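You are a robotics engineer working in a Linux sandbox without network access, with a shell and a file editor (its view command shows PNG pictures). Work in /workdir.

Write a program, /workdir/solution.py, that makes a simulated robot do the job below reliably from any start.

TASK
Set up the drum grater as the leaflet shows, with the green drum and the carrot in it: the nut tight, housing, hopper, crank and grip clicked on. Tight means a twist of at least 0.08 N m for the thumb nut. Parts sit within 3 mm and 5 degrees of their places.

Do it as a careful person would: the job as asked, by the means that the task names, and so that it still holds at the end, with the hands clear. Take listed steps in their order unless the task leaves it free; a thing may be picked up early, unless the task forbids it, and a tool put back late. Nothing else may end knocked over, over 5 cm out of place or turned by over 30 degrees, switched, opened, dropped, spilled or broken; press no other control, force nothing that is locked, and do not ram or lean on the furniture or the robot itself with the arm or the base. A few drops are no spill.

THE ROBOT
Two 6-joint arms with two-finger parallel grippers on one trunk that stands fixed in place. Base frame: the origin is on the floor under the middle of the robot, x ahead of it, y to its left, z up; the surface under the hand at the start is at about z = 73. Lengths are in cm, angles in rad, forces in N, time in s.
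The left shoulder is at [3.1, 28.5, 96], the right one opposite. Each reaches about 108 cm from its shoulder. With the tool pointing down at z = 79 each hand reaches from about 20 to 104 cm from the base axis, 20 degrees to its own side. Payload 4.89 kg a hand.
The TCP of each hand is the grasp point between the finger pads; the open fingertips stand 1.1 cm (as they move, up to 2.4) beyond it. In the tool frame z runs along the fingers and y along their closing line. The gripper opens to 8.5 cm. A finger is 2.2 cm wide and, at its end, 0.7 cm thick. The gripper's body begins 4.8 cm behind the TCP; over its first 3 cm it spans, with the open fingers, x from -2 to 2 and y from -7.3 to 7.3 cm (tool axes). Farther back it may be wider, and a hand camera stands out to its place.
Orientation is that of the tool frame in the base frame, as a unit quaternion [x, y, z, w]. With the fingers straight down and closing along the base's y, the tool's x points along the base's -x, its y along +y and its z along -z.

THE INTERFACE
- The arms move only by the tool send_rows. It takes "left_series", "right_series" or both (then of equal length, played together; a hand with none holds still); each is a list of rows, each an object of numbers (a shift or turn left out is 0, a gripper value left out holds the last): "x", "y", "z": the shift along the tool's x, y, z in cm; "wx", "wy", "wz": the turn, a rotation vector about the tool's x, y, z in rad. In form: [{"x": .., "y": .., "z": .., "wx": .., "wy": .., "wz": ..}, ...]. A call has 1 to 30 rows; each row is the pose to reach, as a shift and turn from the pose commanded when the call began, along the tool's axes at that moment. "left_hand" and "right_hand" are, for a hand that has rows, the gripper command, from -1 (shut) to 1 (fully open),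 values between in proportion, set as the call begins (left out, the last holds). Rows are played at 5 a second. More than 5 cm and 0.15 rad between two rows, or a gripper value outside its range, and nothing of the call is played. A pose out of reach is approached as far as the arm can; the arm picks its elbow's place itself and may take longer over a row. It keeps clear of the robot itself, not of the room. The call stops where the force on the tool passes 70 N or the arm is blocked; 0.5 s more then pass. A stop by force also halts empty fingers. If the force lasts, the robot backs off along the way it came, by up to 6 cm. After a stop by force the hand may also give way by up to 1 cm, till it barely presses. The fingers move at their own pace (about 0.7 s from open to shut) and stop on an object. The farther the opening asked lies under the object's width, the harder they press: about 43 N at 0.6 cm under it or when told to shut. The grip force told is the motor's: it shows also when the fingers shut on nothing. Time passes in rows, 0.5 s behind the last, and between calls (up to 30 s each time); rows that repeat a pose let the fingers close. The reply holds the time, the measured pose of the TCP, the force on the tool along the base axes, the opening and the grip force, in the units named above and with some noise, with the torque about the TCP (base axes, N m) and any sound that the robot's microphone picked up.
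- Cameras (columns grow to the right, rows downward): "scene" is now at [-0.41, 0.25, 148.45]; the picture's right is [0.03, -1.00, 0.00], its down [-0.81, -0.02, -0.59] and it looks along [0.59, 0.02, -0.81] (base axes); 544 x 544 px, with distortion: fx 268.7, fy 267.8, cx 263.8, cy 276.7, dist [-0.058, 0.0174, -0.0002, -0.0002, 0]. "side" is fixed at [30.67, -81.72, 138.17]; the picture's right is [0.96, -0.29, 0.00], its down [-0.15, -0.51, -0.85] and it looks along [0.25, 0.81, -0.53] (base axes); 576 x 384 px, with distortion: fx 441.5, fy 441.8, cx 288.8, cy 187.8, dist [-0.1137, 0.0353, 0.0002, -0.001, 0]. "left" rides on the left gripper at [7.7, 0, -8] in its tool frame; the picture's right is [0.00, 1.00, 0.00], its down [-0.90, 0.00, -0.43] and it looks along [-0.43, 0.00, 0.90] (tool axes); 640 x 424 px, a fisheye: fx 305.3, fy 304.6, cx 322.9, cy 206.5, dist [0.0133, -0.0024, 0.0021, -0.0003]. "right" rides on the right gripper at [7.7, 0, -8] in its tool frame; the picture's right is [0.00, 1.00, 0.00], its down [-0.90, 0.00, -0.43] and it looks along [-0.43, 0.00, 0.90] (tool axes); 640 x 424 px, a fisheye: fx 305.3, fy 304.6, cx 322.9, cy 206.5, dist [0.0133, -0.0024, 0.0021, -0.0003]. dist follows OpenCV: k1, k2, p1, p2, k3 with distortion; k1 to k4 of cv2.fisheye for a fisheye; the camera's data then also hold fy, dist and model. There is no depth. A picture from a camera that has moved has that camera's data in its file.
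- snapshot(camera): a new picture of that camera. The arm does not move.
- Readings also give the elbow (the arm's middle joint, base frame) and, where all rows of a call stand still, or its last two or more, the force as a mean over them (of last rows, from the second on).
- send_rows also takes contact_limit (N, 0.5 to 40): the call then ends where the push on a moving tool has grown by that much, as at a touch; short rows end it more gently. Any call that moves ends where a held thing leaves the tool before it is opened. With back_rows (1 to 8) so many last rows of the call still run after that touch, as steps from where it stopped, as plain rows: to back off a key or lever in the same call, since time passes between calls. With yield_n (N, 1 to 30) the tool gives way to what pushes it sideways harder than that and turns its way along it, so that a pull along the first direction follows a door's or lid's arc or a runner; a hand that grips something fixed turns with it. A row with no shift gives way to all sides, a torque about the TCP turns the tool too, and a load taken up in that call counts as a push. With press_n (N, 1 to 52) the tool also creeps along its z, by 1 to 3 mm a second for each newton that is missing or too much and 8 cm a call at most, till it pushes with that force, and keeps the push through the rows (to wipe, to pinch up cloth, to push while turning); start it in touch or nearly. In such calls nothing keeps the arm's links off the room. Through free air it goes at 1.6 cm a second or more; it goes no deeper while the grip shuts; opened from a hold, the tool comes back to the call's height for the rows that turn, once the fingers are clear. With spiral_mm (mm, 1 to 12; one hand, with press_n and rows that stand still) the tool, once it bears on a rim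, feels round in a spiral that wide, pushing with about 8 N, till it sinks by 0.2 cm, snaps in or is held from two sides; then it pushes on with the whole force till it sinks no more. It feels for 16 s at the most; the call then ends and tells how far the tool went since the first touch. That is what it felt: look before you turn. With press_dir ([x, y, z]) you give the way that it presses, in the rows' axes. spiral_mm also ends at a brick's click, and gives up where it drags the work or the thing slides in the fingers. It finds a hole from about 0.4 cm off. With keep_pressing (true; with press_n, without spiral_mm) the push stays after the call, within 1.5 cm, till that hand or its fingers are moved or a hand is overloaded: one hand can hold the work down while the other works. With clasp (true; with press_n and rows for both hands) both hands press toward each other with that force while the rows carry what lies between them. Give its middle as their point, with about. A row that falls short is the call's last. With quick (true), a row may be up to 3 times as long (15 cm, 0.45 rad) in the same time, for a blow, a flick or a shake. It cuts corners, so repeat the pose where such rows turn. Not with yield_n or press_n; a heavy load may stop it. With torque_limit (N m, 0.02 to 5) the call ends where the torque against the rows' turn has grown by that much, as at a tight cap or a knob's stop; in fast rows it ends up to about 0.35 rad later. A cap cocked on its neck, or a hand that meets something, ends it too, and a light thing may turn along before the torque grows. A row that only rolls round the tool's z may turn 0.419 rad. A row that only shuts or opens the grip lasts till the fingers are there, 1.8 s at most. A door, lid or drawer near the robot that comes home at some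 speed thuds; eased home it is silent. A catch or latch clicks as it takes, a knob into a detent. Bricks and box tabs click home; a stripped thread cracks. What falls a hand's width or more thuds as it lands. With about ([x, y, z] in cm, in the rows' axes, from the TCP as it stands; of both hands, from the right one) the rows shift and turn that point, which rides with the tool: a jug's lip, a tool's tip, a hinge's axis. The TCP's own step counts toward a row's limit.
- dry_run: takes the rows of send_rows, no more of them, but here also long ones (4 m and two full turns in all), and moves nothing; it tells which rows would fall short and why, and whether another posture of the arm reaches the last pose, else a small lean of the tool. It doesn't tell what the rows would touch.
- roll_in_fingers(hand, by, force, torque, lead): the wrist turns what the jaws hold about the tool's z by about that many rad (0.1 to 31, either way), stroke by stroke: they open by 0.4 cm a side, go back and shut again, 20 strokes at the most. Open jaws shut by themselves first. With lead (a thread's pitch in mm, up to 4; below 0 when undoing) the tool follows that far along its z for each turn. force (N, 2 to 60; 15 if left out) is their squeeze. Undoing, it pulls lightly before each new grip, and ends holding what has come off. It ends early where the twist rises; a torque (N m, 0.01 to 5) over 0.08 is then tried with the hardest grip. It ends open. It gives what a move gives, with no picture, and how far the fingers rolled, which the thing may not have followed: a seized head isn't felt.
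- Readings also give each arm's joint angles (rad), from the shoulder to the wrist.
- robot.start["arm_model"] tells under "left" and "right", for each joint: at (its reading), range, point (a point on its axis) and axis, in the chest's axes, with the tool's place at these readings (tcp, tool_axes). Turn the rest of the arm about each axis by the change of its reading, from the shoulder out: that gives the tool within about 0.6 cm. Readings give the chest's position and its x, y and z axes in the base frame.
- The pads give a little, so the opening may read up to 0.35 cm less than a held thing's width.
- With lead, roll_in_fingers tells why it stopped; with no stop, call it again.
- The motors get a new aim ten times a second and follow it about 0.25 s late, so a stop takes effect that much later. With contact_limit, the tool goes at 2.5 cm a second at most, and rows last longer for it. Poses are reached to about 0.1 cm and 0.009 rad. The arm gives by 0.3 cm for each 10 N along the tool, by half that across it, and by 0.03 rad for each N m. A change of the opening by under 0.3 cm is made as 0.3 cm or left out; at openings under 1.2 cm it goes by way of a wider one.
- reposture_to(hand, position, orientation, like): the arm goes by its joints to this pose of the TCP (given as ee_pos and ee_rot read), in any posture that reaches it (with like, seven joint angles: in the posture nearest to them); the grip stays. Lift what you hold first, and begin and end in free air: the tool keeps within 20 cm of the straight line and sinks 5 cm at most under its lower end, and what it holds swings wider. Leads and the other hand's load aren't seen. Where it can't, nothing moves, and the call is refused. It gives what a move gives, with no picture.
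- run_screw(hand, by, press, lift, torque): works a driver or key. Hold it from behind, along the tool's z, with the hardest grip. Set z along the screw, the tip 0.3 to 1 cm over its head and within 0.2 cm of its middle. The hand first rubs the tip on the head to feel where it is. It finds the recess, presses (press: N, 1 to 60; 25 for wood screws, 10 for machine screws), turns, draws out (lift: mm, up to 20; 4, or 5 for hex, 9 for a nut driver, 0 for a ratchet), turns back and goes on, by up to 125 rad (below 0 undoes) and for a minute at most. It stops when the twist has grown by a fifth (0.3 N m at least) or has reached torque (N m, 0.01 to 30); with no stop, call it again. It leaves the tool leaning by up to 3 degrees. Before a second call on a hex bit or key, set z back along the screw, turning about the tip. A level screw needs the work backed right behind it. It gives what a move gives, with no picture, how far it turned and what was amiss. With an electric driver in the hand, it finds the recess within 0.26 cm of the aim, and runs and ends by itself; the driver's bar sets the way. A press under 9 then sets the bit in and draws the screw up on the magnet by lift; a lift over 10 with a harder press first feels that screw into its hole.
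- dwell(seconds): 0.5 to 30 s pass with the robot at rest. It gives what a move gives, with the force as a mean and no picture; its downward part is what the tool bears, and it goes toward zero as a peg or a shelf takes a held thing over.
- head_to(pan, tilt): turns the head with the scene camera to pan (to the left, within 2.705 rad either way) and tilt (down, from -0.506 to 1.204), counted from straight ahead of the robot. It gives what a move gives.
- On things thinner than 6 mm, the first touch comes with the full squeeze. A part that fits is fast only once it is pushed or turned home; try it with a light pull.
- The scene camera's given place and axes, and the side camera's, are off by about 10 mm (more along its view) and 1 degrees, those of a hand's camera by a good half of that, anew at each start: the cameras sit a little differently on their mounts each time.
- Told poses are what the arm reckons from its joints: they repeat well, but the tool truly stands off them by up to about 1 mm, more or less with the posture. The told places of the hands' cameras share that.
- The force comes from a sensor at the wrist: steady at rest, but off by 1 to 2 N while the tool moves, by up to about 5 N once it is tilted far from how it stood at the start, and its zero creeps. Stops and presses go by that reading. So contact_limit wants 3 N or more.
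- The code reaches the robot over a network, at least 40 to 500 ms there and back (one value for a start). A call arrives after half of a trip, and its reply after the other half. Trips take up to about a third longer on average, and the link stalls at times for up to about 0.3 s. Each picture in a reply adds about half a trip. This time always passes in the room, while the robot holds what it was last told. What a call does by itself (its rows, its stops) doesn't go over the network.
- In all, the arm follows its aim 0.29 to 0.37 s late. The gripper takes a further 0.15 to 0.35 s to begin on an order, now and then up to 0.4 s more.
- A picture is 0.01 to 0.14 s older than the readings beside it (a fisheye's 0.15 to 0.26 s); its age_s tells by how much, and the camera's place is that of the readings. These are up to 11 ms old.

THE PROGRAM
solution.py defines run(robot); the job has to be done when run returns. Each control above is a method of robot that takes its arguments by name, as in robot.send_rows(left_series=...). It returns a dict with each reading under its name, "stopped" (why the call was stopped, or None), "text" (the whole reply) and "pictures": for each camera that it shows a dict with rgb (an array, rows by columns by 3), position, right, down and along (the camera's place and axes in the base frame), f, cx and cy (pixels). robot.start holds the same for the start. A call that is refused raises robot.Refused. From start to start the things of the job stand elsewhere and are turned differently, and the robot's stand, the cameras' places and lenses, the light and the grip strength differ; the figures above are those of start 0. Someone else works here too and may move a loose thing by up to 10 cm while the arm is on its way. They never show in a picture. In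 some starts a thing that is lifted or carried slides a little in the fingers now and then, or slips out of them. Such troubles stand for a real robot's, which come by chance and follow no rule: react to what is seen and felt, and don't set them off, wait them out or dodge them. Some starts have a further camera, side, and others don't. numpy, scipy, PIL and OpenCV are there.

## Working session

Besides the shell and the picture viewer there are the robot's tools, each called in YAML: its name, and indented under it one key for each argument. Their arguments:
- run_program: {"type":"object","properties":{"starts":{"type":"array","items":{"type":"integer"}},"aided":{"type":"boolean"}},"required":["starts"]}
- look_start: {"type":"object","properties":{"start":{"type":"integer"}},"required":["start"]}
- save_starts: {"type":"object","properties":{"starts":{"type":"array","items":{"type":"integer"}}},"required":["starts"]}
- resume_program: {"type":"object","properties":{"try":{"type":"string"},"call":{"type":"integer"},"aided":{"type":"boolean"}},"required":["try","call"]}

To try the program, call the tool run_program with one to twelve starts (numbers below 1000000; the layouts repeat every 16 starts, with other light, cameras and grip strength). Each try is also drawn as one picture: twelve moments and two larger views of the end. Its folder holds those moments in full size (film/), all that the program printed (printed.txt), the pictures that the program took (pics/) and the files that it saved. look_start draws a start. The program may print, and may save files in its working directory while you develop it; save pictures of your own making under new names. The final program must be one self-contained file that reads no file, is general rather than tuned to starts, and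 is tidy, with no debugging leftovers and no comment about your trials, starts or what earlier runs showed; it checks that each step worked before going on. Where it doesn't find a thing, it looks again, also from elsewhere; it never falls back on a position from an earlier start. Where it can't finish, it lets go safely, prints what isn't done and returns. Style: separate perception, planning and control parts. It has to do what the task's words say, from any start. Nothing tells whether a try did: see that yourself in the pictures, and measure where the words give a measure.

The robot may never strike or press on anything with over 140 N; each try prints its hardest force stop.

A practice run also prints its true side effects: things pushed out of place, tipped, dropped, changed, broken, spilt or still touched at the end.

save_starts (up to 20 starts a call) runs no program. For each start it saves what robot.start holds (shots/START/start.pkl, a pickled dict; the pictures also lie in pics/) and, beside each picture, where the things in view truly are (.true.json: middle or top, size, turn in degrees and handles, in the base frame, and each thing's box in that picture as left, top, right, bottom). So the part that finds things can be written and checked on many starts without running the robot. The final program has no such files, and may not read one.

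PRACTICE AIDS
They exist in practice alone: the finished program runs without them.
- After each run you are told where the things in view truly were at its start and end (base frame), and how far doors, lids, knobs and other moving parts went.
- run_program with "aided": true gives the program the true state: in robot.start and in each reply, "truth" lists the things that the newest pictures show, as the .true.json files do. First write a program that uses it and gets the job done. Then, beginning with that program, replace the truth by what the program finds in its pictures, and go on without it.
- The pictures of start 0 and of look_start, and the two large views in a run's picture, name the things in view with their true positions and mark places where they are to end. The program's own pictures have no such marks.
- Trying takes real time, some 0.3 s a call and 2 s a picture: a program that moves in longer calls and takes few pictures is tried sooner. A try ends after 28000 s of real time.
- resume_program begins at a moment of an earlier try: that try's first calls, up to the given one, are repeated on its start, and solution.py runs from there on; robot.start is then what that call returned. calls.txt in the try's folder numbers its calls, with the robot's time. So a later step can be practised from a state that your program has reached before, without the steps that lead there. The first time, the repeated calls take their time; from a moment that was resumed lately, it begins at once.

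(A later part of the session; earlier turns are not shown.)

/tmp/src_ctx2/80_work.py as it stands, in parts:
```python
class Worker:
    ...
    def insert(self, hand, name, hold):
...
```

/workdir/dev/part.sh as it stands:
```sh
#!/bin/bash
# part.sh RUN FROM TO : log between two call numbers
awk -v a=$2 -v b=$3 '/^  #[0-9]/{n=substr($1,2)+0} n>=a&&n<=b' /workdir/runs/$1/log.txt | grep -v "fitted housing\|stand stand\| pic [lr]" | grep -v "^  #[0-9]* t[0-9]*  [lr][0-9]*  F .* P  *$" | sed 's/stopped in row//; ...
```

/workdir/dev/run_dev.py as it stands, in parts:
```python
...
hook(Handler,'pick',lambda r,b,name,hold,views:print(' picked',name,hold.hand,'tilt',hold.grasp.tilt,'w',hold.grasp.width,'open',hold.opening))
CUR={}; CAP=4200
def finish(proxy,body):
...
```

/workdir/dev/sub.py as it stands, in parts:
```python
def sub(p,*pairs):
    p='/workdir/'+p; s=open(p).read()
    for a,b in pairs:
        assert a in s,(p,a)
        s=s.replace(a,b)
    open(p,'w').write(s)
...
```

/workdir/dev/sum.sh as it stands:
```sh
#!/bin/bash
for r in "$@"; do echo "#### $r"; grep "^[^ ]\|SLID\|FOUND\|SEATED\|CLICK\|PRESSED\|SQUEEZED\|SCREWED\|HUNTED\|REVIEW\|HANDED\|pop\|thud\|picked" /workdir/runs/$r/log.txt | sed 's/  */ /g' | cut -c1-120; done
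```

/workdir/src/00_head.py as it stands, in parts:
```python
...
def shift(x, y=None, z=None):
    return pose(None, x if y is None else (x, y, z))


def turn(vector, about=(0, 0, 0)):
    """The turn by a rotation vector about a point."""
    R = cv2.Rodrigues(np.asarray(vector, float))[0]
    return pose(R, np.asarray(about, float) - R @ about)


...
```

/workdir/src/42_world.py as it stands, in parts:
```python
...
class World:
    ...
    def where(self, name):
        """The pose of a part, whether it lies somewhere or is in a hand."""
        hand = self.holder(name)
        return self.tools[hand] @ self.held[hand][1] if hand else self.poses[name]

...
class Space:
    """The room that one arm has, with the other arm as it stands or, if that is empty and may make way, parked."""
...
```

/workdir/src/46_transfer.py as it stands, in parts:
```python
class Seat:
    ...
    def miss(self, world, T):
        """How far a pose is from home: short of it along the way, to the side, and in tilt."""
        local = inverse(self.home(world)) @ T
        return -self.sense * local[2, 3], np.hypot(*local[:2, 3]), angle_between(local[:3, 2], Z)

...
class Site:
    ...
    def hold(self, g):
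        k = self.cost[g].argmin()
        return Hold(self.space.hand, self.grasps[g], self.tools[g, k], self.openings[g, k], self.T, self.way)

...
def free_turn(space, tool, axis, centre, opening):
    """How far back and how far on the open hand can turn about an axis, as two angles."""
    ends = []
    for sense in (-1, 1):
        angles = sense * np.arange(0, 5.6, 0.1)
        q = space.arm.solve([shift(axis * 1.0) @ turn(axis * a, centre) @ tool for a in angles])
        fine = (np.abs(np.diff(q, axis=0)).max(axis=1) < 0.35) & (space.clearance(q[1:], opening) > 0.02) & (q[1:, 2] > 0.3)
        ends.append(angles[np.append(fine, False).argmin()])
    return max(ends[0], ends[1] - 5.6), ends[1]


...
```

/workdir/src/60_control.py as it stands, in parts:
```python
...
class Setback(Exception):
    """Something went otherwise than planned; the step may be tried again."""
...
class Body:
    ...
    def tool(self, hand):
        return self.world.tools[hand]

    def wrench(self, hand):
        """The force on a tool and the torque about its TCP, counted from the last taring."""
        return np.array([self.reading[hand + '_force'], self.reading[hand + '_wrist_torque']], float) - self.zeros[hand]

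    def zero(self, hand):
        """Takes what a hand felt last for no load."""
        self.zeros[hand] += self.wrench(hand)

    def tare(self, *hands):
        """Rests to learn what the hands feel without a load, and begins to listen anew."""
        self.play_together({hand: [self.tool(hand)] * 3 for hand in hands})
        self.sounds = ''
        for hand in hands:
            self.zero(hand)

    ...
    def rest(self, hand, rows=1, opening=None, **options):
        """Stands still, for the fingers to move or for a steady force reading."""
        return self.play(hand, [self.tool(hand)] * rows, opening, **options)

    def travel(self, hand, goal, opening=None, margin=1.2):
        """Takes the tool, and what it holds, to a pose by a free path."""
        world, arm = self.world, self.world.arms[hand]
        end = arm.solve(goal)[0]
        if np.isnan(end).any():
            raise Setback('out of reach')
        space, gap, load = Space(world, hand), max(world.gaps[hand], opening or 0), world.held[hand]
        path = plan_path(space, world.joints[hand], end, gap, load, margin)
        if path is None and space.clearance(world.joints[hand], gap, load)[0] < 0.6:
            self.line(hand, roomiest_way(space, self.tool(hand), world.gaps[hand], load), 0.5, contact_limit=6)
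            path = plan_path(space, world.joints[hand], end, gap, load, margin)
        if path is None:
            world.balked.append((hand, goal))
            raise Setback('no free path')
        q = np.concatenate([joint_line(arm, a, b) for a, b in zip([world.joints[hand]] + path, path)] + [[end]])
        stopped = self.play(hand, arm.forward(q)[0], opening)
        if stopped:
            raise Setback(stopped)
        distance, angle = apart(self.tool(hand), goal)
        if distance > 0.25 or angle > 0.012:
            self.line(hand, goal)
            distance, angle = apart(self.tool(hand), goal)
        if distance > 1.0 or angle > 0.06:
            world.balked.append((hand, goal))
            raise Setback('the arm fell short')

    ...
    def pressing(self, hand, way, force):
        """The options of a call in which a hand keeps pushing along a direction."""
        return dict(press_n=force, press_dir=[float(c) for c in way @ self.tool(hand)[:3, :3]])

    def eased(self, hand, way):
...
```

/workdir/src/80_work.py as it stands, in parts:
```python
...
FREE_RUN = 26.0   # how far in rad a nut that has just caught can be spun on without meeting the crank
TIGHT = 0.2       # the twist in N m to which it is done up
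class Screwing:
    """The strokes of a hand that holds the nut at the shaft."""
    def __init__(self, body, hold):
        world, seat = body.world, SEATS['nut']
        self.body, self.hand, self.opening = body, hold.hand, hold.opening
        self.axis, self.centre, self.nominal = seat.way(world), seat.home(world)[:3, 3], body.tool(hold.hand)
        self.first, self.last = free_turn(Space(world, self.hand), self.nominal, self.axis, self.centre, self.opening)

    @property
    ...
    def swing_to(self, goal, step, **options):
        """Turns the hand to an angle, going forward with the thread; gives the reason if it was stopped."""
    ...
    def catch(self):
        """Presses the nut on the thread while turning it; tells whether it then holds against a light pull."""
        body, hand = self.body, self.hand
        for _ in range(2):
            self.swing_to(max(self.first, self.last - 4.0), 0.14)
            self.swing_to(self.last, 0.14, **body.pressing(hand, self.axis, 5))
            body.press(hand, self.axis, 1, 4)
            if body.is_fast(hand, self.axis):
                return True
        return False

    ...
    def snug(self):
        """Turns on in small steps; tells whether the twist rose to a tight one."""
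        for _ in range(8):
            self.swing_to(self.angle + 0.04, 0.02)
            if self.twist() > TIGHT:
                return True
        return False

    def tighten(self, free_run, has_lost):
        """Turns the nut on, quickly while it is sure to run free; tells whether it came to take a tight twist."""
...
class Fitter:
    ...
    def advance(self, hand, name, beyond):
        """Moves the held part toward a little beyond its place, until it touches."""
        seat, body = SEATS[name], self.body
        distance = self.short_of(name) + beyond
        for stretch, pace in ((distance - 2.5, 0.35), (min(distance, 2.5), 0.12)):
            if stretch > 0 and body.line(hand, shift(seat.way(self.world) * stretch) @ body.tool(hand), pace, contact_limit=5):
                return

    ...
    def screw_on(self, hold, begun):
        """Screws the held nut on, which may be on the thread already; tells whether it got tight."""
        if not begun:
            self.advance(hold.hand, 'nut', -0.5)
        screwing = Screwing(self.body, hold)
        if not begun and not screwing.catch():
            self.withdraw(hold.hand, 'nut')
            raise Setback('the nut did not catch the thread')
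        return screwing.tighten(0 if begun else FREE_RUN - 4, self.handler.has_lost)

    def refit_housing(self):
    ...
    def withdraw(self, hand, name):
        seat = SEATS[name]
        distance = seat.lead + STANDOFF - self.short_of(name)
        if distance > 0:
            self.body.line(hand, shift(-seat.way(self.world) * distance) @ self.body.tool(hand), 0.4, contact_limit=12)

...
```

```bash
cd /workdir; cat dev/sub.py; cat > /tmp/e1.py <<'E'
import sys; sys.path.insert(0,'dev')
from sub import *
sub('src/60_control.py','''            world.balked.append((hand, goal))
            raise Setback('the arm fell short')
''','''            world.balked.append((hand, goal))
            raise Setback('the arm fell short')
        self.zero(hand)
''')
sub('src/60_control.py','''        """The options of a call in which a hand keeps pushing along a direction."""
        return dict(press_n=force, press_dir=[float(c) for c in way @ self.tool(hand)[:3, :3]])
''','''        """The options of a call in which a hand keeps pushing along a direction, allowing for what it reads unloaded."""
        reading = float(np.clip(force - self.zeros[hand][0] @ way, 1, 52))
        return dict(press_n=reading, press_dir=[float(c) for c in way @ self.tool(hand)[:3, :3]])
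''')
sub('src/80_work.py','''        self.first, self.last = free_turn(Space(world, self.hand), self.nominal, self.axis, self.centre, self.opening)
''','''        tight = shift(self.axis * (seat.miss(world, world.where('nut'))[0] + 0.2)) @ self.nominal
        self.first, self.last = free_turn(Space(world, self.hand), tight, self.axis, self.centre, self.opening)
''')
sub('src/46_transfer.py','''[shift(axis * 1.0) @ turn(axis * a, centre) @ tool for a in angles]''','''[turn(axis * a, centre) @ tool for a in angles]''')
sub('src/80_work.py','''            self.swing_to(self.last, 0.14, **body.pressing(hand, self.axis, 5))
''','''            misread = np.clip(-body.wrench(hand)[0] @ self.axis, 0, 3)
            self.swing_to(self.last, 0.14, **body.pressing(hand, self.axis, 5 + misread))
''')
sub('src/80_work.py','''        """Turns on in small steps; tells whether the twist rose to a tight one."""
        for _ in range(8):
            self.swing_to(self.angle + 0.04, 0.02)
            if self.twist() > TIGHT:
                return True
        return False
''','''        """Turns on in small steps; tells whether the twist rose to a tight one, which goes away as the fingers open."""
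        for _ in range(8):
            self.swing_to(self.angle + 0.04, 0.02)
            twist = self.twist()
            if twist > TIGHT:
                self.body.rest(self.hand, 1, self.opening)
                if twist - self.twist() > 0.7 * TIGHT:
                    return True
                self.body.zero(self.hand)
                self.body.rest(self.hand, 3, 0)
        return False
''')
sub('src/80_work.py','''        if not begun:
            self.advance(hold.hand, 'nut', -0.5)
        screwing = Screwing(self.body, hold)
        if not begun and not screwing.catch():
            self.withdraw(hold.hand, 'nut')
            raise Setback('the nut did not catch the thread')
        return screwing.tighten(0 if begun else FREE_RUN - 4, self.handler.has_lost)
''','''        screwing, slanting = Screwing(self.body, hold), hold.grasp.tilt > 5
        if not begun:
            if slanting:   # the force sensor's zero changes as a slanting hand swings round
                screwing.swing_to(screwing.last, 0.14)
                self.body.tare(hold.hand)
            self.advance(hold.hand, 'nut', -0.5)
            if not screwing.catch():
                self.withdraw(hold.hand, 'nut')
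                raise Setback('the nut did not catch the thread')
        return screwing.tighten(0 if begun or slanting else FREE_RUN - 4, self.handler.has_lost)
''')
E
python3 /tmp/e1.py; grep -n "free_turn" -r src dev/*.py; sed -i 's/CAP=4200/CAP=5000/' dev/run_dev.py; cat dev/mk.sh dev/build.sh; cat src/42_world.py
```

```text
def sub(p,*pairs):
    p='/workdir/'+p; s=open(p).read()
    for a,b in pairs:
        assert a in s,(p,a)
        s=s.replace(a,b)
    open(p,'w').write(s)
def between(p,a,b,new):
    p='/workdir/'+p; s=open(p).read(); i=s.index(a); j=s.index(b,i) if b else len(s)
    open(p,'w').write(s[:i]+new+s[j:])
src/46_transfer.py:216:def free_turn(space, tool, axis, centre, opening):
src/80_work.py:233:        self.first, self.last = free_turn(Space(world, self.hand), self.nominal, self.axis, self.centre, self.opening)
dev/t7.py:21:    if h and n=='nut': out.append(str(np.round(free_turn(Space(w,'right',['nut']),shift(-SEATS[n].way(w))@h.tool,SEATS[n].way(w),SEATS[n].home(w)[:3,3],h.opening),1)))
#!/bin/bash
# usage: mk.sh "bowl housing" [resume checkpoint]
cd /workdir; echo "TODO='$1'.split(); RESUME='$2'" > /tmp/cfg.py; shift; shift; dev/build.sh dev/run_dev.py /tmp/cfg.py "$@"
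#!/bin/bash
# usage: build.sh [extra file appended]
cd /workdir; cat src/[0-9]*.py > solution.py; for f in "$@"; do cat $f >> solution.py; done; python3 -m py_compile solution.py


TABLE_HEIGHT = 73.0
PARKED = {hand: pose(axes(-Z, -X), (42, 44 * side, 106)) for hand, side in zip(HANDS, (1, -1))}


class World:
    """What is known about where things are."""

    def __init__(self, start):
        self.arms = {hand: Arm(start, hand) for hand in HANDS}
        self.joints, self.tools, self.gaps = {}, {}, {}
        self.held = {hand: None for hand in HANDS}   # (name, the part's pose in the tool frame)
        self.steadying = False                       # whether the left hand holds the drum still in the housing
        self.poses = {}
        self.fitted = ['stand']
        self.balked = []                             # (hand, tool pose) that a hand has failed to reach or to grip at
        self.level = TABLE_HEIGHT + BOARD_THICK
        self.board = None                            # the stand's first pose, which tells where the board lies

    @property
    def stand(self):
        return self.poses['stand']

    def busy(self, hand):
        return bool(self.held[hand]) or hand == 'left' and self.steadying

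    def holder(self, name):
        return next((hand for hand, held in self.held.items() if held and held[0] == name), None)

    def posed(self, hold):
        """A copy of the world in which a hand has a hold."""
        world = copy.copy(self)
        world.joints = {**self.joints, hold.hand: self.arms[hold.hand].solve(hold.tool)[0]}
        world.gaps = {**self.gaps, hold.hand: hold.grasp.width}
        return world

    def off_board(self, points):
        """How far points lie outside the board's outline; below zero on the board."""
        return (np.abs(carry(inverse(self.board), points)[..., :2] - BOARD_MIDDLE) - BOARD_HALF).max(axis=-1)

    def off_plate(self, points):
        """The same for the stand's plate."""
        return (np.abs(carry(inverse(self.stand), points)[..., :2] - PLATE_MIDDLE) - PLATE_HALF).max(axis=-1)

    def ground(self, points):
        """The height of the board, the table or the robot's trunk under points."""
        if self.board is None:
            return np.full(points.shape[:-1], self.level + 10)
        height = self.level - BOARD_THICK * (self.off_board(points) > 0.25)
        return np.where(points[..., 0] < 20, 81.0, height)

    def levels(self, spot, reach):
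        """The heights on which a thing within reach of a spot may lie."""
        point = np.array([*spot, self.level])
        outside = self.off_board(point)
        return [self.level + rise for rise, near in ((0, outside < reach), (-BOARD_THICK, outside > -reach),
                                                     (PLATE_TOP, self.off_plate(point) < reach / 2)) if near]

    def things(self, without=()):
        """(shape, pose) of everything that is not in a hand."""
        return [(SHAPES[name.split(':')[0]], T) for name, T in self.poses.items() if name not in without]

    def racks(self):
        return [name for name in self.poses if ':' in name]

    def blockers(self, *names):
        """(shape, pose) of the things whose form is known well enough to tell what they hide of some parts."""
        carried = [(SHAPES[held[0]], self.tools[hand] @ held[1]) for hand, held in self.held.items() if held and held[0] not in names]
        return self.things([*names, 'pot', *self.racks()]) + carried

    def where(self, name):
        """The pose of a part, whether it lies somewhere or is in a hand."""
        hand = self.holder(name)
        return self.tools[hand] @ self.held[hand][1] if hand else self.poses[name]

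    def move(self, name, T):
        """Notes a new pose of a part; what is fitted to it goes along."""
        change = T @ inverse(self.poses[name])
        self.poses[name] = T
        for part in self.fitted[1:]:
            if SEATS[part].base == name:
                self.move(part, change @ self.poses[part])


def arm_balls(arm, q):
    """The tool's poses, and balls (centres, radii) that cover the arm up to the gripper, for rows of joint angles."""
    T, points = arm.forward(q)
    base, elbow, end, first, second = points.transpose(1, 0, 2)
    across, link = (first - end) / arm.aside, (second - first) / arm.wrist
    z = T[:, :3, 2]
    chains = [(base + 13.8 * across, elbow + 13.8 * across, 7, 6.2), (elbow, end, 9, 5.0),
              (end - 2 * across, first, 5, 4.2), (first - 2 * link, second, 5, 4.1),
              (second - 3.3 * z, second + 11.5 * z, 7, 4.05)]
    centres = np.stack([a + share * (b - a) for a, b, n, _ in chains for share in np.linspace(0, 1, n)], axis=1)
    return T, centres, np.concatenate([np.full(n, r) for _, _, n, r in chains])


def box_distance(points, boxes):
    """How far points in the tool frame are from the nearest of some boxes; below zero inside one."""
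    nearest = np.full(len(points), np.inf)
    for T, size in boxes:
        out = np.abs((points - T[:3, 3]) @ T[:3, :3]) - size
        nearest = np.minimum(nearest, np.linalg.norm(np.maximum(out, 0), axis=1) + np.minimum(out.max(axis=1), 0))
    return nearest


@functools.lru_cache(maxsize=None)
def gripper_corners(gap):
    return np.concatenate([carry(T, BOX_CORNERS * size) for T, size in gripper_boxes(gap)])


@functools.lru_cache(maxsize=None)
def gripper_skin(gap):
    lattice = np.array(list(itertools.product(np.linspace(-1, 1, 3), np.linspace(-1, 1, 3), np.linspace(-1, 1, 5))))
    return np.concatenate([carry(T, lattice * size) for T, size in gripper_boxes(gap)])


class Space:
    """The room that one arm has, with the other arm as it stands or, if that is empty and may make way, parked."""

    FAR = 4.0

    def __init__(self, world, hand, without=(), making_way=False):
        self.world, self.hand, self.arm = world, hand, world.arms[hand]
        second = other(hand)
        held, joints = world.held[second], world.joints[second]
        if making_way and not world.busy(second):
            joints = world.arms[second].solve(PARKED[second])
        (T,), (self.balls,), self.radii = arm_balls(world.arms[second], joints)
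        clouds = [carry(where, shape.skin) for shape, where in world.things(without)]
        clouds.append(carry(T, gripper_skin(round(world.gaps[second], 1))))
        if held and held[0] not in without:
            clouds.append(carry(T @ held[1], SHAPES[held[0]].skin))
        self.points = np.concatenate(clouds)
        self.tree = cKDTree(self.points)

    def clearance(self, q, gap, load=None):
        """The least distance to anything, for rows of joint angles; the arm's links count 1 cm less.

        A load is (name, pose in the tool frame)."""
        q = np.atleast_2d(q)
        room = np.full(len(q), -1.0)
        valid = np.nonzero(~np.isnan(q).any(axis=1))[0]
        if len(valid):
            room[valid] = self._clearance(q[valid], round(gap, 1), load)
        return room

    def _clearance(self, q, gap, load):
        T, centres, radii = arm_balls(self.arm, q)
        boxes, corners = gripper_boxes(gap), gripper_corners(gap)
        if load:
            skin = SHAPES[load[0]].skin
            carried = carry(load[1], skin[::1 + len(skin) // 150])
            corners = np.concatenate([corners, carried])
        corners = corners @ T[:, :3, :3].transpose(0, 2, 1) + T[:, None, :3, 3]
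        links = np.minimum(self.tree.query(centres, distance_upper_bound=12)[0], centres[..., 2] - self.world.ground(centres))
        room = np.minimum((corners[..., 2] - self.world.ground(corners)).min(axis=1), (links - radii).min(axis=1) - 1)
        rim = corners[:, ::3]
        room = np.minimum(room, self._between(centres, radii, self.balls, self.radii) - 2)
        room = np.minimum(room, self._between(rim, 0, self.balls, self.radii) - 1.5)
        room = np.minimum(room, self._between(rim, 0, centres[:, :19], radii[:19]) - 1)
        room = np.minimum(room, self._between(centres[:, 26:], radii[26:], centres[:, :14], radii[:14]) - 1)
        if load:
            room = np.minimum(room, self.tree.query(corners[:, -len(carried):], distance_upper_bound=self.FAR)[0].min(axis=1))
        for i in np.nonzero(room > 0)[0]:
            near = self.points[self.tree.query_ball_point(carry(T[i], -5.0 * Z), 15)]
            near = (near - T[i, :3, 3]) @ T[i, :3, :3]
            near = near[(np.abs(near[:, 1]) < 10) & (near[:, 2] < 5) & (np.abs(near[:, 0]) < np.where(near[:, 2] < -5.4, 12.5, 4.5))]
            room[i] = min(room[i], box_distance(near, boxes).min(initial=2.5))
        return np.minimum(room, 2.5)

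    def fingers_blocked(self, tools, gap):
        """A quick test that finds most of the tool poses in which a finger lies in something."""
        cores = np.array(list(itertools.product((-0.72, 0.72), (gap / 2 + 0.38, -gap / 2 - 0.38),
                                                fingertip(gap) - np.array([0.38, 1.4, 3.0]))))
        cores = cores @ tools[:, :3, :3].transpose(0, 2, 1) + tools[:, None, :3, 3]
        room = np.minimum(self.tree.query(cores, distance_upper_bound=1)[0], cores[..., 2] - self.world.ground(cores))
        return room.min(axis=1) < 0.42

    @staticmethod
    def _between(centres, radii, others, other_radii):
        gaps = np.linalg.norm(centres[:, :, None] - others[..., None, :, :], axis=3) - other_radii
        return (gaps.min(axis=2) - radii).min(axis=1)

    def along(self, ways, gap, load=None):
        """The least clearance along each of several ways (arrays of tool poses), and the joint angles at their starts."""
        ways = np.asarray(ways)
        q = self.arm.solve(ways).reshape(len(ways), -1, 6)
        steady = np.abs(np.diff(q, axis=1)).max(axis=(1, 2), initial=0) < 0.9
        room = np.where(steady & ~np.isnan(q).any(axis=(1, 2)), np.inf, -1.0)
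        for i in range(q.shape[1]):
            room[room > 0] = np.minimum(room[room > 0], self.clearance(q[room > 0, i], gap, load))
        return room, q[:, 0]


def strain(q):
    """How awkward postures are: a stretched elbow, a wrist near its singular line or its ends."""
    q = np.atleast_2d(q)
    return (3 * np.maximum(0, 0.7 - q[:, 2]) + 2 * np.maximum(0, 0.35 - np.abs(np.sin(q[:, 4])))
            + 0.6 * np.maximum(0, np.abs(q[:, 5]) - 2.2) + 0.3 * np.maximum(0, np.abs(q[:, 3] - 1.8) - 1.4))


def tightness(room):
    """The cost of moving with so little clearance."""
    return np.interp(room, (0.05, 0.2, 0.6), (2.0, 0.6, 0))


def joint_line(arm, a, b, fineness=1.0):
    """Joint angles from a (left out) to b, spaced as the arm's rows may be."""
    count = max(1, int(np.ceil(np.abs(b - a).max() / 0.16 * fineness)))
    while True:
        q = a + np.linspace(0, 1, count + 1)[:, None] * (b - a)
        T = arm.forward(q)[0]
        steps = np.array([apart(A, B) for A, B in zip(T, T[1:])]).max(axis=0) / [4.4, 0.135] * fineness
        if steps.max() <= 1:
            return q[1:]
        count = max(count + 1, int(count * steps.max()))


def plan_path(space, start, goal, gap, load, margin):
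    """Postures that lead from start to goal (straight lines in joint space between them), or None."""
    arm = space.arm
    ends = space.clearance([start, goal], gap, load)
    end_points = arm.forward([start, goal])[0][:, :3, 3]

    def free(a, b):
        q = joint_line(arm, a, b, 2.5)
        away = np.linalg.norm(arm.forward(q)[0][:, None, :3, 3] - end_points, axis=2)
        needed = np.minimum(margin, (ends - 0.1 + 0.2 * away).min(axis=1))
        return all((space.clearance(q[k::3], gap, load) >= needed[k::3]).all() for k in range(min(3, len(q))))

    def ways_out(q):
        T = arm.forward(q)[0][0]
        out = [arm.solve(shift(0, 0, up) @ T @ shift(0, 0, -back))[0]
               for up, back in ((6, 0), (0, 6), (12, 0), (8, 7), (20, 0))]
        return [q] + [o for o in out if not np.isnan(o).any() and free(q, o)]

    if free(start, goal):
        return [goal]
    firsts, lasts = ways_out(start), ways_out(goal)
    pairs = sorted(itertools.product(firsts, lasts), key=lambda p: np.linalg.norm(np.diff([start, *p, goal], axis=0), axis=1).sum())
    for a, b in pairs[1:]:
        if free(a, b):
            return [a, b, goal]
    chain = grow_trees(arm, [[start, q] for q in firsts], [[goal, q] for q in lasts], free)
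    path = []
    while chain and len(chain) > 1:
        chain = chain[next((k for k in range(len(chain) - 1, 1, -1) if free(chain[0], chain[k])), 1):]
        path.append(chain[0])
    return path or None


def grow_trees(arm, forward, backward, free):
    """Grows chains of postures from both ends by random free steps until two meet; gives the joined chain, or None."""
    random, trees = np.random.default_rng(0), (forward, backward)
    weights = np.array([1, 1, 0.8, 0.4, 0.4, 0.25])
    start, goal = forward[0][0], backward[0][0]

    def nearest(tree, q):
        return min(tree, key=lambda chain: np.linalg.norm(weights * (chain[-1] - q)))

    for n, spread in enumerate(np.linspace(0.1, 0.5, 900)):
        aim = start + random.uniform() * (goal - start) + random.normal(0, spread, 6) / np.sqrt(weights)
        aim[1] -= 0.5 * spread
        chain = nearest(trees[n % 2], aim)
        q = chain[-1] + (aim - chain[-1]) * min(1, 0.35 / np.linalg.norm(weights * (aim - chain[-1])))
        if q[4] > 0.25 and np.allclose(arm.solve(arm.forward(q)[0])[0], q, atol=1e-3) and free(chain[-1], q):
            trees[n % 2].append(chain + [q])
            meeting = nearest(trees[1 - n % 2], q)
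            if free(q, meeting[-1]):
                return (chain + [q] + meeting[::-1])[::-1 if n % 2 else 1]
    return None


def roomiest_way(space, tool, gap, load):
    """The pose a few cm from a cramped one that the tool best moves straight to."""
    ways = np.array([[shift(d * direction) @ tool for d in (1, 2, 3, 4)] for direction in sphere(50) if direction[2] > -0.1])
    room = space.clearance(space.arm.solve(ways), gap, load).reshape(len(ways), -1)
    return ways[room.sum(axis=1).argmax(), -1]


def lifting_way(world, name):
    """The direction in which a loose part is taken off its place: straight up, unless something hangs over it."""
    skin = carry(world.poses[name], SHAPES[name].skin)
    tree = cKDTree(np.concatenate([carry(T, shape.skin) for shape, T in world.things([name])]))

    def cost(way):
        room = tree.query(skin[::1 + len(skin) // 400] + np.arange(1, 4.5, 0.5)[:, None, None] * way, distance_upper_bound=1)[0].min()
        return tightness(room - 0.1) + 0.5 * (1 - way[2])

    return min([Z] + [-slanted(heading * DEG, slant * DEG) for slant in (30, 55, 75) for heading in range(0, 360, 45)], key=cost)


def camera_at(point, direction, distance, roll=0.0):
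    """The tool pose whose camera looks at a point along a direction, with the tool as upright as it can be."""
    along = unit(direction)
    heading = along - Z * along[2]
    camera = pose(axes(along, np.cross(unit(heading) + Z, along)), point - along * distance)
    return camera @ turn(Z * roll) @ inverse(MOUNT)


def slanted(heading, slant):
    """The downward direction that leans by a slant toward a heading."""
    return np.array([np.cos(heading) * np.sin(slant), np.sin(heading) * np.sin(slant), -np.cos(slant)])Traceback (most recent call last):
  File "/tmp/e1.py", line 3, in <module>
    sub('src/60_control.py','''            world.balked.append((hand, goal))
    ~~~^^^^^^^^^^^^^^^^^^^^^^^^^^^^^^^^^^^^^^^^^^^^^^^^^^^^^^^^^^^^^^^^^^^^^
                raise Setback('the arm fell short')
                ^^^^^^^^^^^^^^^^^^^^^^^^^^^^^^^^^^^
    ...<2 lines>...
            self.zero(hand)
            ^^^^^^^^^^^^^^^
    ''')
    ^^^^
  File "/workdir/dev/sub.py", line 3, in sub
    for a,b in pairs:
        ^^^
ValueError: too many values to unpack (expected 2)
```

```bash
cd /workdir; sed -i 's/^from sub import \*/import sub as S_\nsub=lambda p,a,b:S_.sub(p,(a,b))/' /tmp/e1.py; python3 /tmp/e1.py; sed -i "s/shift(-SEATS\[n\].way(w))@h.tool/h.tool/" dev/t7.py; grep -n "slanting" src/80_work.py; dev/mk.sh ""
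```

```text
442:        screwing, slanting = Screwing(self.body, hold), hold.grasp.tilt > 5
444:            if slanting:   # the force sensor's zero changes as a slanting hand swings round
451:        return screwing.tighten(0 if begun or slanting else FREE_RUN - 4, self.handler.has_lost)
```

run_program:
  starts: [9,10]

```text
start 9: the program ran to its end; ended at 1200 s after 580 calls; force stops 0; side effects: none; picture: runs/023_start9/film.png
truly, at the start (base frame, cm): catch bowl middle [75.5, 28.8, 76.2], turned 49.0 degrees; green grating drum middle [64.9, 19.6, 78.2], turned 106.0 degrees; white bush middle [83.1, -18.4, 75.0], turned -99.0 degrees; carrot piece middle [86.4, 9.4, 74.8], turned 157.0 degrees; wooden pusher middle [73.0, 15.7, 78.4], turned 135.0 degrees; grater housing middle [77.3, -43.8, 77.0], turned -20.0 degrees; grater crank middle [66.9, -38.1, 76.4], turned -90.0 degrees; thumb nut middle [55.6, -4.3, 75.1], turned 134.0 degrees; black crank grip middle [63.2, -10.1, 75.3], turned -4.0 degrees; grater hopper middle [65.0, -29.2, 76.0], turned 15.0 degrees; yellow grating drum middle [55.4, 19.6, 78.2], turned 167.0 degrees; grater stand middle [71.4, -7.5, 78.6], turned -90.0 degrees; grey parts board middle [66.9, -7.0, 74.9], turned -90.0 degrees
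truly, at the end (base frame, cm): catch bowl middle [71.4, -4.6, 77.8], turned 34.0 degrees; green grating drum middle [71.4, -12.8, 86.3], turned 0.0 degrees; white bush middle [71.4, -16.1, 86.3], turned 180.0 degrees; carrot piece middle [86.4, 9.4, 74.8], turned 157.0 degrees; wooden pusher middle [73.0, 15.7, 78.4], turned 135.0 degrees; grater housing middle [71.4, -11.9, 87.9], turned -90.0 degrees; grater crank middle [71.4, -18.4, 83.2], turned 1.0 degrees; thumb nut middle [71.4, -19.2, 86.3], turned 0.0 degrees; black crank grip middle [71.5, -19.6, 79.9], turned -180.0 degrees; grater hopper middle [71.4, -11.6, 95.3], turned 0.0 degrees; yellow grating drum middle [55.4, 19.6, 78.2], turned 171.0 degrees
real 1951 cpu 106

start 10: the program ran to its end; ended at 896 s after 436 calls; force stops 0; side effects: none; picture: runs/023_start10/film.png
truly, at the start (base frame, cm): catch bowl middle [49.2, 1.9, 76.2], turned 9.0 degrees; green grating drum middle [59.9, 29.6, 78.2], turned 106.0 degrees; white bush middle [44.3, -13.7, 75.0], turned -81.0 degrees; carrot piece middle [45.8, 15.9, 76.0], turned 8.0 degrees; wooden pusher middle [77.6, 28.3, 78.4], turned -100.0 degrees; grater housing middle [73.7, -12.0, 77.0], turned -98.0 degrees; grater crank middle [61.9, -28.1, 76.4], turned -90.0 degrees; thumb nut middle [48.0, -6.8, 75.1], turned -168.0 degrees; black crank grip middle [61.7, -36.4, 75.3], turned -110.0 degrees; grater hopper middle [70.7, -34.1, 76.0], turned -147.0 degrees; yellow grating drum middle [50.4, 29.6, 78.2], turned 168.0 degrees; grater stand middle [66.4, 2.5, 78.6], turned -90.0 degrees; grey parts board middle [61.9, 3.0, 74.9], turned -90.0 degrees; grater leaflet middle [98.3, 21.4, 86.3], turned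 -86.0 degrees
truly, at the end (base frame, cm): catch bowl middle [66.4, 5.3, 77.8], turned -3.0 degrees; green grating drum middle [66.4, -2.8, 86.3], turned 0.0 degrees; white bush middle [66.4, -6.1, 86.3], turned 180.0 degrees; carrot piece middle [66.5, -1.7, 90.7], turned -64.0 degrees; wooden pusher middle [66.5, -1.6, 96.7], turned -90.0 degrees; grater housing middle [66.4, -1.9, 88.0], turned -90.0 degrees; grater crank middle [66.3, -8.4, 83.2], turned 179.0 degrees; thumb nut middle [66.4, -9.2, 86.3], turned 0.0 degrees; black crank grip middle [66.2, -9.6, 79.9], turned -180.0 degrees; grater hopper middle [66.4, -1.6, 95.3], turned -90.0 degrees; yellow grating drum middle [50.4, 29.6, 78.2], turned 172.0 degrees
real 1663 cpu 79
```

```bash
cd /workdir; dev/sum.sh 023_start9 023_start10
```

```text
#### 023_start9
== bowl after call 36 real 96 cpu 31
 picked bowl right tilt 0 w 0.400 open 2.600
 SEATED bowl True [-0.01 0.07 0.06]
== housing after call 61 real 209 cpu 33
 picked housing right tilt 120 w 3.960 open 6.160
 HANDED OVER by right True
 CLICK housing True snap grip force 28.700 0.100
 SEATED housing True [-0.02 0.02 0.49]
== drum after call 106 real 406 cpu 40
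 picked drum left tilt 0 w 5.760 open 7.960
 SEATED drum True [0.08 0.07 0.5 ]
== bush after call 133 real 515 cpu 45
 picked bush right tilt 0 w 3.180 open 5.380
 #146 t316 r22 F [-2.1 -0.1 -5.2] M [0.06 0.57 0.19] gap 3.040 P {'heard': 'pop'}
 SEATED bush True [0.26 0.05 2.76]
 CLICK housing False grip force 0.100 2.200
 #177 t374 r5 F [-0.8 -0.7 0.2] M [ 0.07 -0.12 0.02] gap 3.040 P stopped in row 3 (right hand): the held thing left the 
 PRESSED HOME housing False
== crank after call 182 real 709 cpu 52
 CLICK housing False grip force 0.100 0.000
 PRESSED HOME housing False
 picked crank right tilt 0 w 1.960 open 4.160
 CLICK crank True snap grip force 27.600 28.900
 SEATED crank True [0.02 0.05 1.04]
== nut after call 243 real 944 cpu 58
 picked nut right tilt 0 w 2.840 open 5.040
 SCREWED True short -0.255
 SEATED nut True [0.12 0.08 0.84]
== grip after call 322 real 1339 cpu 63
 picked grip right tilt 60 w 2.140 open 4.340
 SQUEEZED True snap
 SEATED grip True [0. 0.13 0.92]
== hopper after call 363 real 1513 cpu 68
 picked hopper right tilt 0 w 5.800 open 8.000
 CLICK hopper True snap grip force 0.000 28.900
 SEATED hopper True [0.06 0.01 0.11]
== carrot after call 390 real 1567 cpu 69
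carrot: the carrot was moved
 HUNTED carrot [-21.201 15.203 -1.104] [ 0.062 -0.069 0.996]
carrot: the carrot was moved
carrot: the carrot is not to be seen
 HUNTED carrot [-52.561 -9.984 -0.051] [0.718 0.042 0.695]
carrot: the carrot was moved
carrot: the carrot is not to be seen
carrot: the carrot is not to be seen
carrot: the carrot is not to be seen
carrot: the carrot is not to be seen
carrot: the carrot is not to be seen
carrot: the carrot is not to be seen
carrot: the carrot is not to be seen
carrot: the carrot is not to be seen
carrot: the carrot is not to be seen
carrot: the carrot is not to be seen
Stopped: the carrot could not be fitted.
Not done: carrot, pusher.
== end after call 580 real 1948 cpu 103
#### 023_start10
== bowl after call 36 real 96 cpu 30
 picked bowl right tilt 15 w 0.400 open 2.600
 SEATED bowl True [0.03 0.07 0.13]
== housing after call 61 real 204 cpu 33
 picked housing right tilt 105 w 3.960 open 6.160
 HANDED OVER by right True
 CLICK housing True snap grip force 34.600 0.000
 SEATED housing True [-0.05 0.03 0.19]
== drum after call 105 real 399 cpu 40
 picked drum left tilt 0 w 5.760 open 7.960
 SEATED drum True [0.06 0.02 0.23]
== bush after call 132 real 514 cpu 44
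 picked bush right tilt 0 w 3.180 open 5.380
 SEATED bush True [0.25 0.11 0.54]
== crank after call 159 real 651 cpu 49
 picked crank right tilt 30 w 1.960 open 4.160
 #171 t355 l4 press_n=9.6 press_dir=[-1. -0. -0.] F [-8.9 0. 0.7] M [-0.16 0.25 -0.09] gap 5.650 P [-5.82 -0.07 12.94] L
 CLICK crank True snap grip force 34.500 35.300
 SEATED crank True [0.12 0.1 0.43]
 CLICK housing False grip force 0.100 0.000
 #203 t412 l5 F [0.6 0.4 0.2] M [-0.04 0.09 -0. ] gap 2.920 P {'heard': 'pop'}
 PRESSED HOME housing False
== nut after call 208 real 822 cpu 54
 CLICK housing True snap grip force 0.100 0.100
 PRESSED HOME housing True
 picked nut right tilt 0 w 2.840 open 5.040
 SCREWED True snap short -0.562
 SEATED nut True [0.12 0.09 1.45]
== grip after call 303 real 1296 cpu 58
 picked grip right tilt 60 w 2.140 open 4.340
 #315 t656 l4 press_n=9.8 press_dir=[-1. -0.01 -0.01] F [-9.6 -1.4 3. ] M [-0.1 0.11 -0.11] gap 5.650 P [-5.58 -0.01 12.
 SQUEEZED True snap
 SEATED grip True [0. 0.11 0.78]
 CLICK housing True snap grip force 0.000 0.000
 PRESSED HOME housing True
== hopper after call 354 real 1474 cpu 63
 picked hopper right tilt 0 w 5.800 open 8.000
 CLICK hopper True snap grip force 0.100 34.600
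 SEATED hopper True [0.04 0.03 0.13]
== carrot after call 382 real 1534 cpu 65
 picked carrot right tilt 0 w 2.860 open 5.060
 SEATED carrot True [-0.21 0.28 0.44]
== pusher after call 407 real 1597 cpu 74
 picked pusher left tilt 0 w 3.180 open 5.380
 SEATED pusher True [-0.05 0.08 0.49]
The grater is set up.
== end after call 436 real 1660 cpu 76
```

View /workdir/runs/023_start9/film.png

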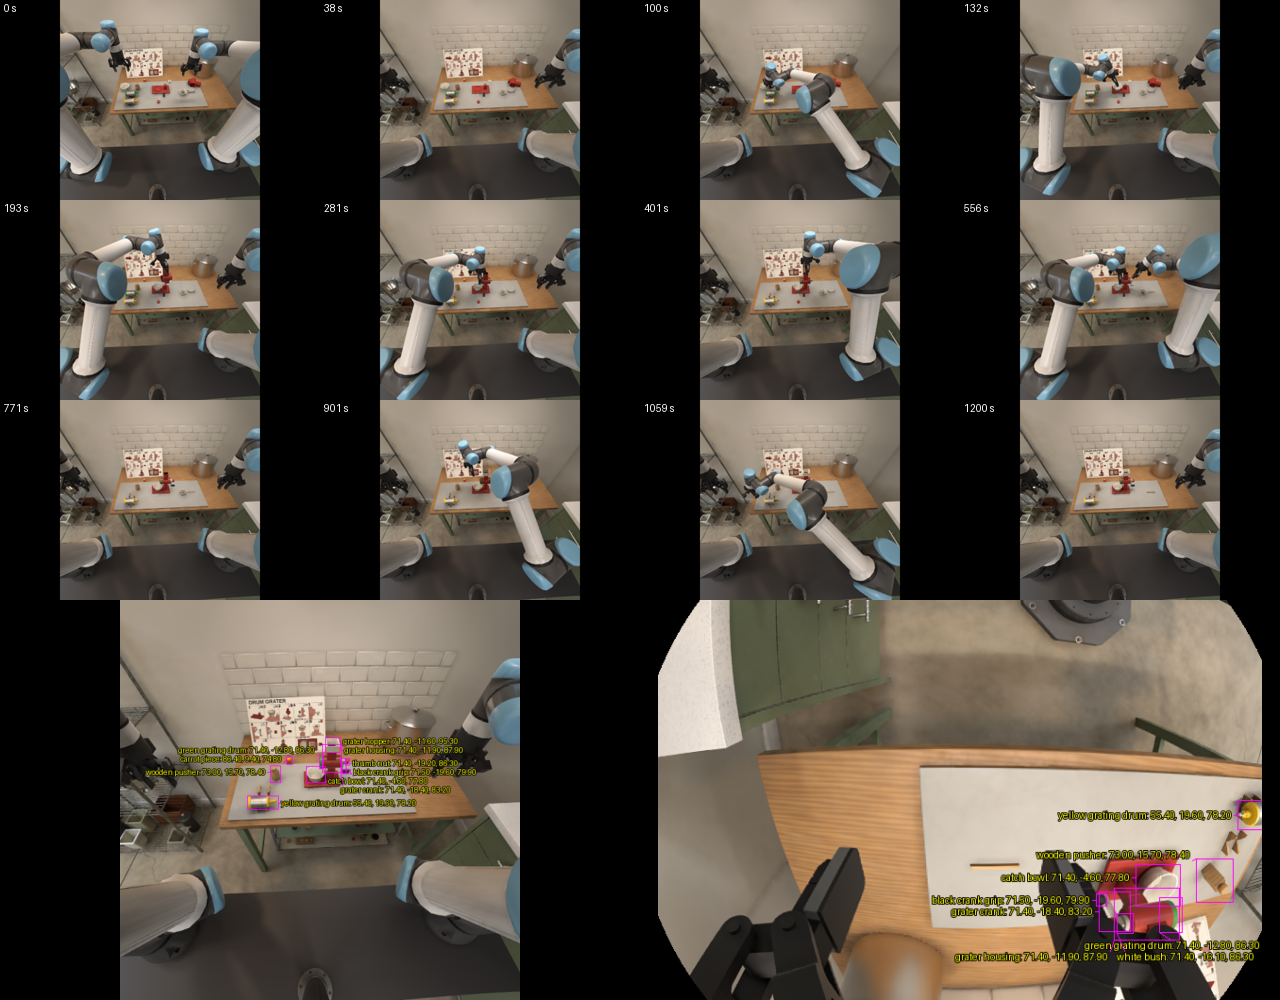

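```bash
cd /workdir; grep -n "#14[0-9] \|#15[0-9] " runs/023_start9/log.txt | sed 's/  */ /g' | cut -c1-200; dev/part.sh 023_start9 160 205; echo; dev/part.sh 023_start9 388 450
```

```text
196: #140 t302 r2 F [-0.6 0.6 1.2] M [-0.1 -0.07 0.01] gap 5.360 P 
197: #141 t305 r10 contact_limit=8 F [-0.5 -0.3 0.7] M [ 0.03 -0.06 0.03] gap 5.360 P [ 6.39 11.74 3.23] LF [-0.6 -0.3 -1. ] [ 0.06 -0.04 -0. ] LP [-6.1 -0.07 12.86] 
198: #142 t306 r2 right_hand=-1.0 F [-0.2 -0.1 0.8] M [-0.01 -0.03 0.03] gap 3.040 P [ 6.39 11.74 3.23] LF [-0.5 0.1 -1. ] [ 0. -0.02 -0.01] LP [-6.1 -0.07 12.86] 
199: #143 t309 r9 contact_limit=7 F [-1.3 -0.1 -0.1] M [ 0. -0.18 -0.02] gap 3.040 P [ 6.49 11.73 7.31] LF [-0.3 0.1 -1. ] [-0. 0.01 0. ] LP [-6.1 -0.06 12.86] 
200: #144 pic right
203: #145 t311 l4 press_n=4.1 press_dir=[-1. -0.01 0. ] F [-6.4 -0.6 -1.5] M [ 0.05 -0.11 -0.12] gap 5.680 P [-5.9 -0.09 12.82] LF [-6.4 -0.6 -1.5] [ 0.05 -0.11 -0.12] LP [-5.9 -0.09 12.82] 
204: #146 t316 r22 F [-2.1 -0.1 -5.2] M [0.06 0.57 0.19] gap 3.040 P {'heard': 'pop'}
205: #147 pic right
211: #148 t318 r3 F [-2.2 0.1 -5.4] M [0.05 0.6 0.21] gap 3.040 P 
212: #149 pic right
217: #150 t320 r3 F [-2.9 -0.1 -5.2] M [0.03 0.58 0.19] gap 3.040 P 
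218: #151 t321 r3 F [-3.1 -0.4 -5.1] M [0.04 0.56 0.15] gap 3.040 P 
219: #152 t323 r7 contact_limit=5 F [-2.2 0. -4.4] M [0.07 0.44 0.21] gap 3.040 P [ 8.63 -0.14 12.06] LF [-4.1 -0.6 0.1] [ 0.06 -0.02 0.01] LP [-5.82 -0.1 12.86] 
220: #153 t328 r22 contact_limit=5 F [-2.2 -0.5 -4.6] M [0.03 0.65 0.12] gap 3.040 P [ 6.95 -0.09 12.11] LF [-0.9 -0.2 -0.1] [0.03 0.01 0. ] LP [-5.84 -0.09 12.78] stopped in row 18 (right hand): TOUC
222: #154 t329 r4 press_n=2.93 press_dir=[-0.01 -0.01 1. ] F [-1.4 0.1 -4. ] M [0.05 0.5 0.21] gap 3.040 P [ 6.54 -0.09 12.12] LF [-0.6 0. -0.4] [ 0.02 -0.04 0.01] LP [-5.85 -0.08 12.78] 
224: #155 t330 r2 right_hand=0.12 F [-2. -0.6 -4.7] M [0.05 0.5 0.15] gap 4.770 P [ 6.53 -0.07 12.03] LF [-0.8 0.1 -0.6] [ 0.01 -0.07 -0. ] LP [-5.85 -0.08 12.78] 
225: #156 t332 r5 F [-3.3 0.4 -5.3] M [0.04 0.58 0.24] gap 4.770 P 
226: #157 t337 r20 F [-0.5 0.8 -1.1] M [-0.07 -0.09 0.03] gap 4.770 P 
227: #158 pic right
228: #159 t340 r10 F [-0.9 -0.3 -1.6] M [ 0.09 -0.05 -0. ] gap 4.770 P 
 fitted drum im46 q 0.35 moved [ 0.02 -0.04 -0.04] [-0.8 0. 0.3] at [-5.64 -0.03 12.08]
 seated bush im47 q 0.82 moved [ 0.16 -0.03 -0.03] [0. 2.4 0.9] at [ 3.47 -0.03 12.1 ]
 SEATED bush True [0.26 0.05 2.76]
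 #161 t342 l2 left_hand=0.76 F [-0.3 0. -0.4] M [-0. -0.03 -0. ] gap 7.490 P [-5.84 -0.08 12.77] 
 #165 t352 r9 right_hand=-0.31 F [-0.2 -0.4 0.3] M [ 0.05 -0.02 -0. ] gap 2.960 P [-0.04 -0.06 28.14] 
 #168 t356 r8 cl=5 F [-0.1 -0.9 0.9] M [ 0.15 -0.04 -0. ] gap 2.960 P [-0. 0.1 23.13] 
 #170 t360 r18 cl=3.5 F [-0.3 -0.2 1.6] M [ 0.04 -0.04 -0. ] gap 2.960 P [-0. 0.09 22.89] 9 (right): TOUCH 
 #171 t362 r4 press_n=18.9 F [ 0.3 1.6 18.1] M [ 0.43 -0.06 0.04] gap 2.430 P [-0. 0.2 22.86] 
 #172 t365 r4 press_n=23.4 F [ 0.9 5.1 25.1] M [0.54 0.05 0.04] gap 2.690 P [-0.01 0.41 22.77] 
 #173 t366 r4 press_n=27.9 F [ 0.3 8.4 27.5] M [0.58 0. 0.02] gap 2.910 P [ 0. 0.5 22.66] 
 #174 t368 r4 press_n=32.4 F [-0. 6.9 11.7] M [0.06 0.03 0.01] gap 3.520 P [-0. 0.32 21.68] 
 #175 t371 r4 press_n=36.9 F [ 0.1 6.7 11.8] M [-0.2 0.11 0.04] gap 6.160 P [-0. 0.29 19.7 ] 
 #176 t373 r4 press_n=2.4 F [-0.3 7.2 12.3] M [-0.06 0.01 -0.06] gap 5.040 P [ 0.01 0.32 20.35] 
 CLICK housing False grip force 0.100 2.200
 #177 t374 r5 F [-0.8 -0.7 0.2] M [ 0.07 -0.12 0.02] gap 3.040 P 3 (right): the held thing left the tool {'heard': 'pop'}
 #178 t375 r3 F [ 0. -0. 0.4] M [-0.02 0.02 0. ] gap 2.960 P {'heard': 'snap'}
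 PRESSED HOME housing False
 seated housing im49 q 0.70 moved [0.01 0.01 0.03] [-0.6 0. -0.2] at [-0.44 -0.02 12.16]
== crank after call 182 real 709 cpu 52
 #183 t387 r9 right_hand=-0.31 F [ 0. -0.8 0.4] M [0.11 0.02 0.01] gap 2.960 P [-0.02 -0.03 28.13] 
 #186 t391 r8 cl=5 F [ 0.3 -0.6 0.2] M [0.07 0.05 0.02] gap 2.960 P [-0.01 -0.05 23.1 ] 
 #188 t394 r18 cl=3.5 F [ 0.1 -0.3 1.8] M [0.03 0.02 0.02] gap 2.960 P [ 0.01 -0.06 22.88] 9 (right): TOUCH 
 #189 t397 r4 press_n=18.5 F [-0.3 3. 9.6] M [ 0.1 -0.06 0.02] gap 3.970 P [ 0.02 0.15 22.49] 
 #190 t399 r4 press_n=23.0 F [-0.3 5. 21.8] M [ 0.44 -0.19 0.02] gap 2.800 P [-0. 0.29 22.5 ] 
 #191 t401 r4 press_n=27.5 F [ 0.3 -2.6 26.9] M [-0.54 -0.24 0.02] gap 2.690 P [-0.01 -0.02 22.29] 
 #192 t404 r4 press_n=32.0 F [ 1.1 -4.6 33. ] M [-0.39 -0.22 0. ] gap 3.070 P [-0.01 -0.02 22.24] 
 #193 t406 r4 press_n=36.5 F [ 1.4 -2.9 37.1] M [-0.52 -0.12 -0.01] gap 2.480 P [-0.01 0.01 22.31] 
 #194 t407 r4 press_n=2.0 F [-0.8 -0.5 0.6] M [ 0.05 -0.11 0.03] gap 3.010 P [-0. -0.1 22.28] 4 (right): the held thing left the tool 
 CLICK housing False grip force 0.100 0.000
 PRESSED HOME housing False
 seated housing im51 q 0.70 moved [0.01 0.01 0.01] [-0. -0. -0.1] at [-0.47 -0.02 12.13]
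 examine crank im53 q 0.65 moved [-0.06 0.01 -0.27] [ 2.2 0.6 -0.2] at [22.97 -4.47 0.65]
 #204 t433 r20 right_hand=-0.02 F [-0.7 -0.5 0.6] M [ 0.05 -0.09 0.02] gap 4.190 P [22.88 -4.23 8.5 ] 
 confirm crank im55 q 0.59 moved [ 0.01 -0.01 0.02] [-0. 0. 0.1] at [22.97 -4.48 0.67]

 seated hopper im98 q 0.70 moved [ 0.01 -0.06 0.08] [-0.1 -0. 0. ] at [-0.37 -0.03 19.26]
 SEATED hopper True [0.06 0.01 0.11]
== carrot after call 390 real 1567 cpu 69
carrot: the carrot was moved
 HUNTED carrot [-21.201 15.203 -1.104] [ 0.062 -0.069 0.996]
carrot: the carrot was moved
```

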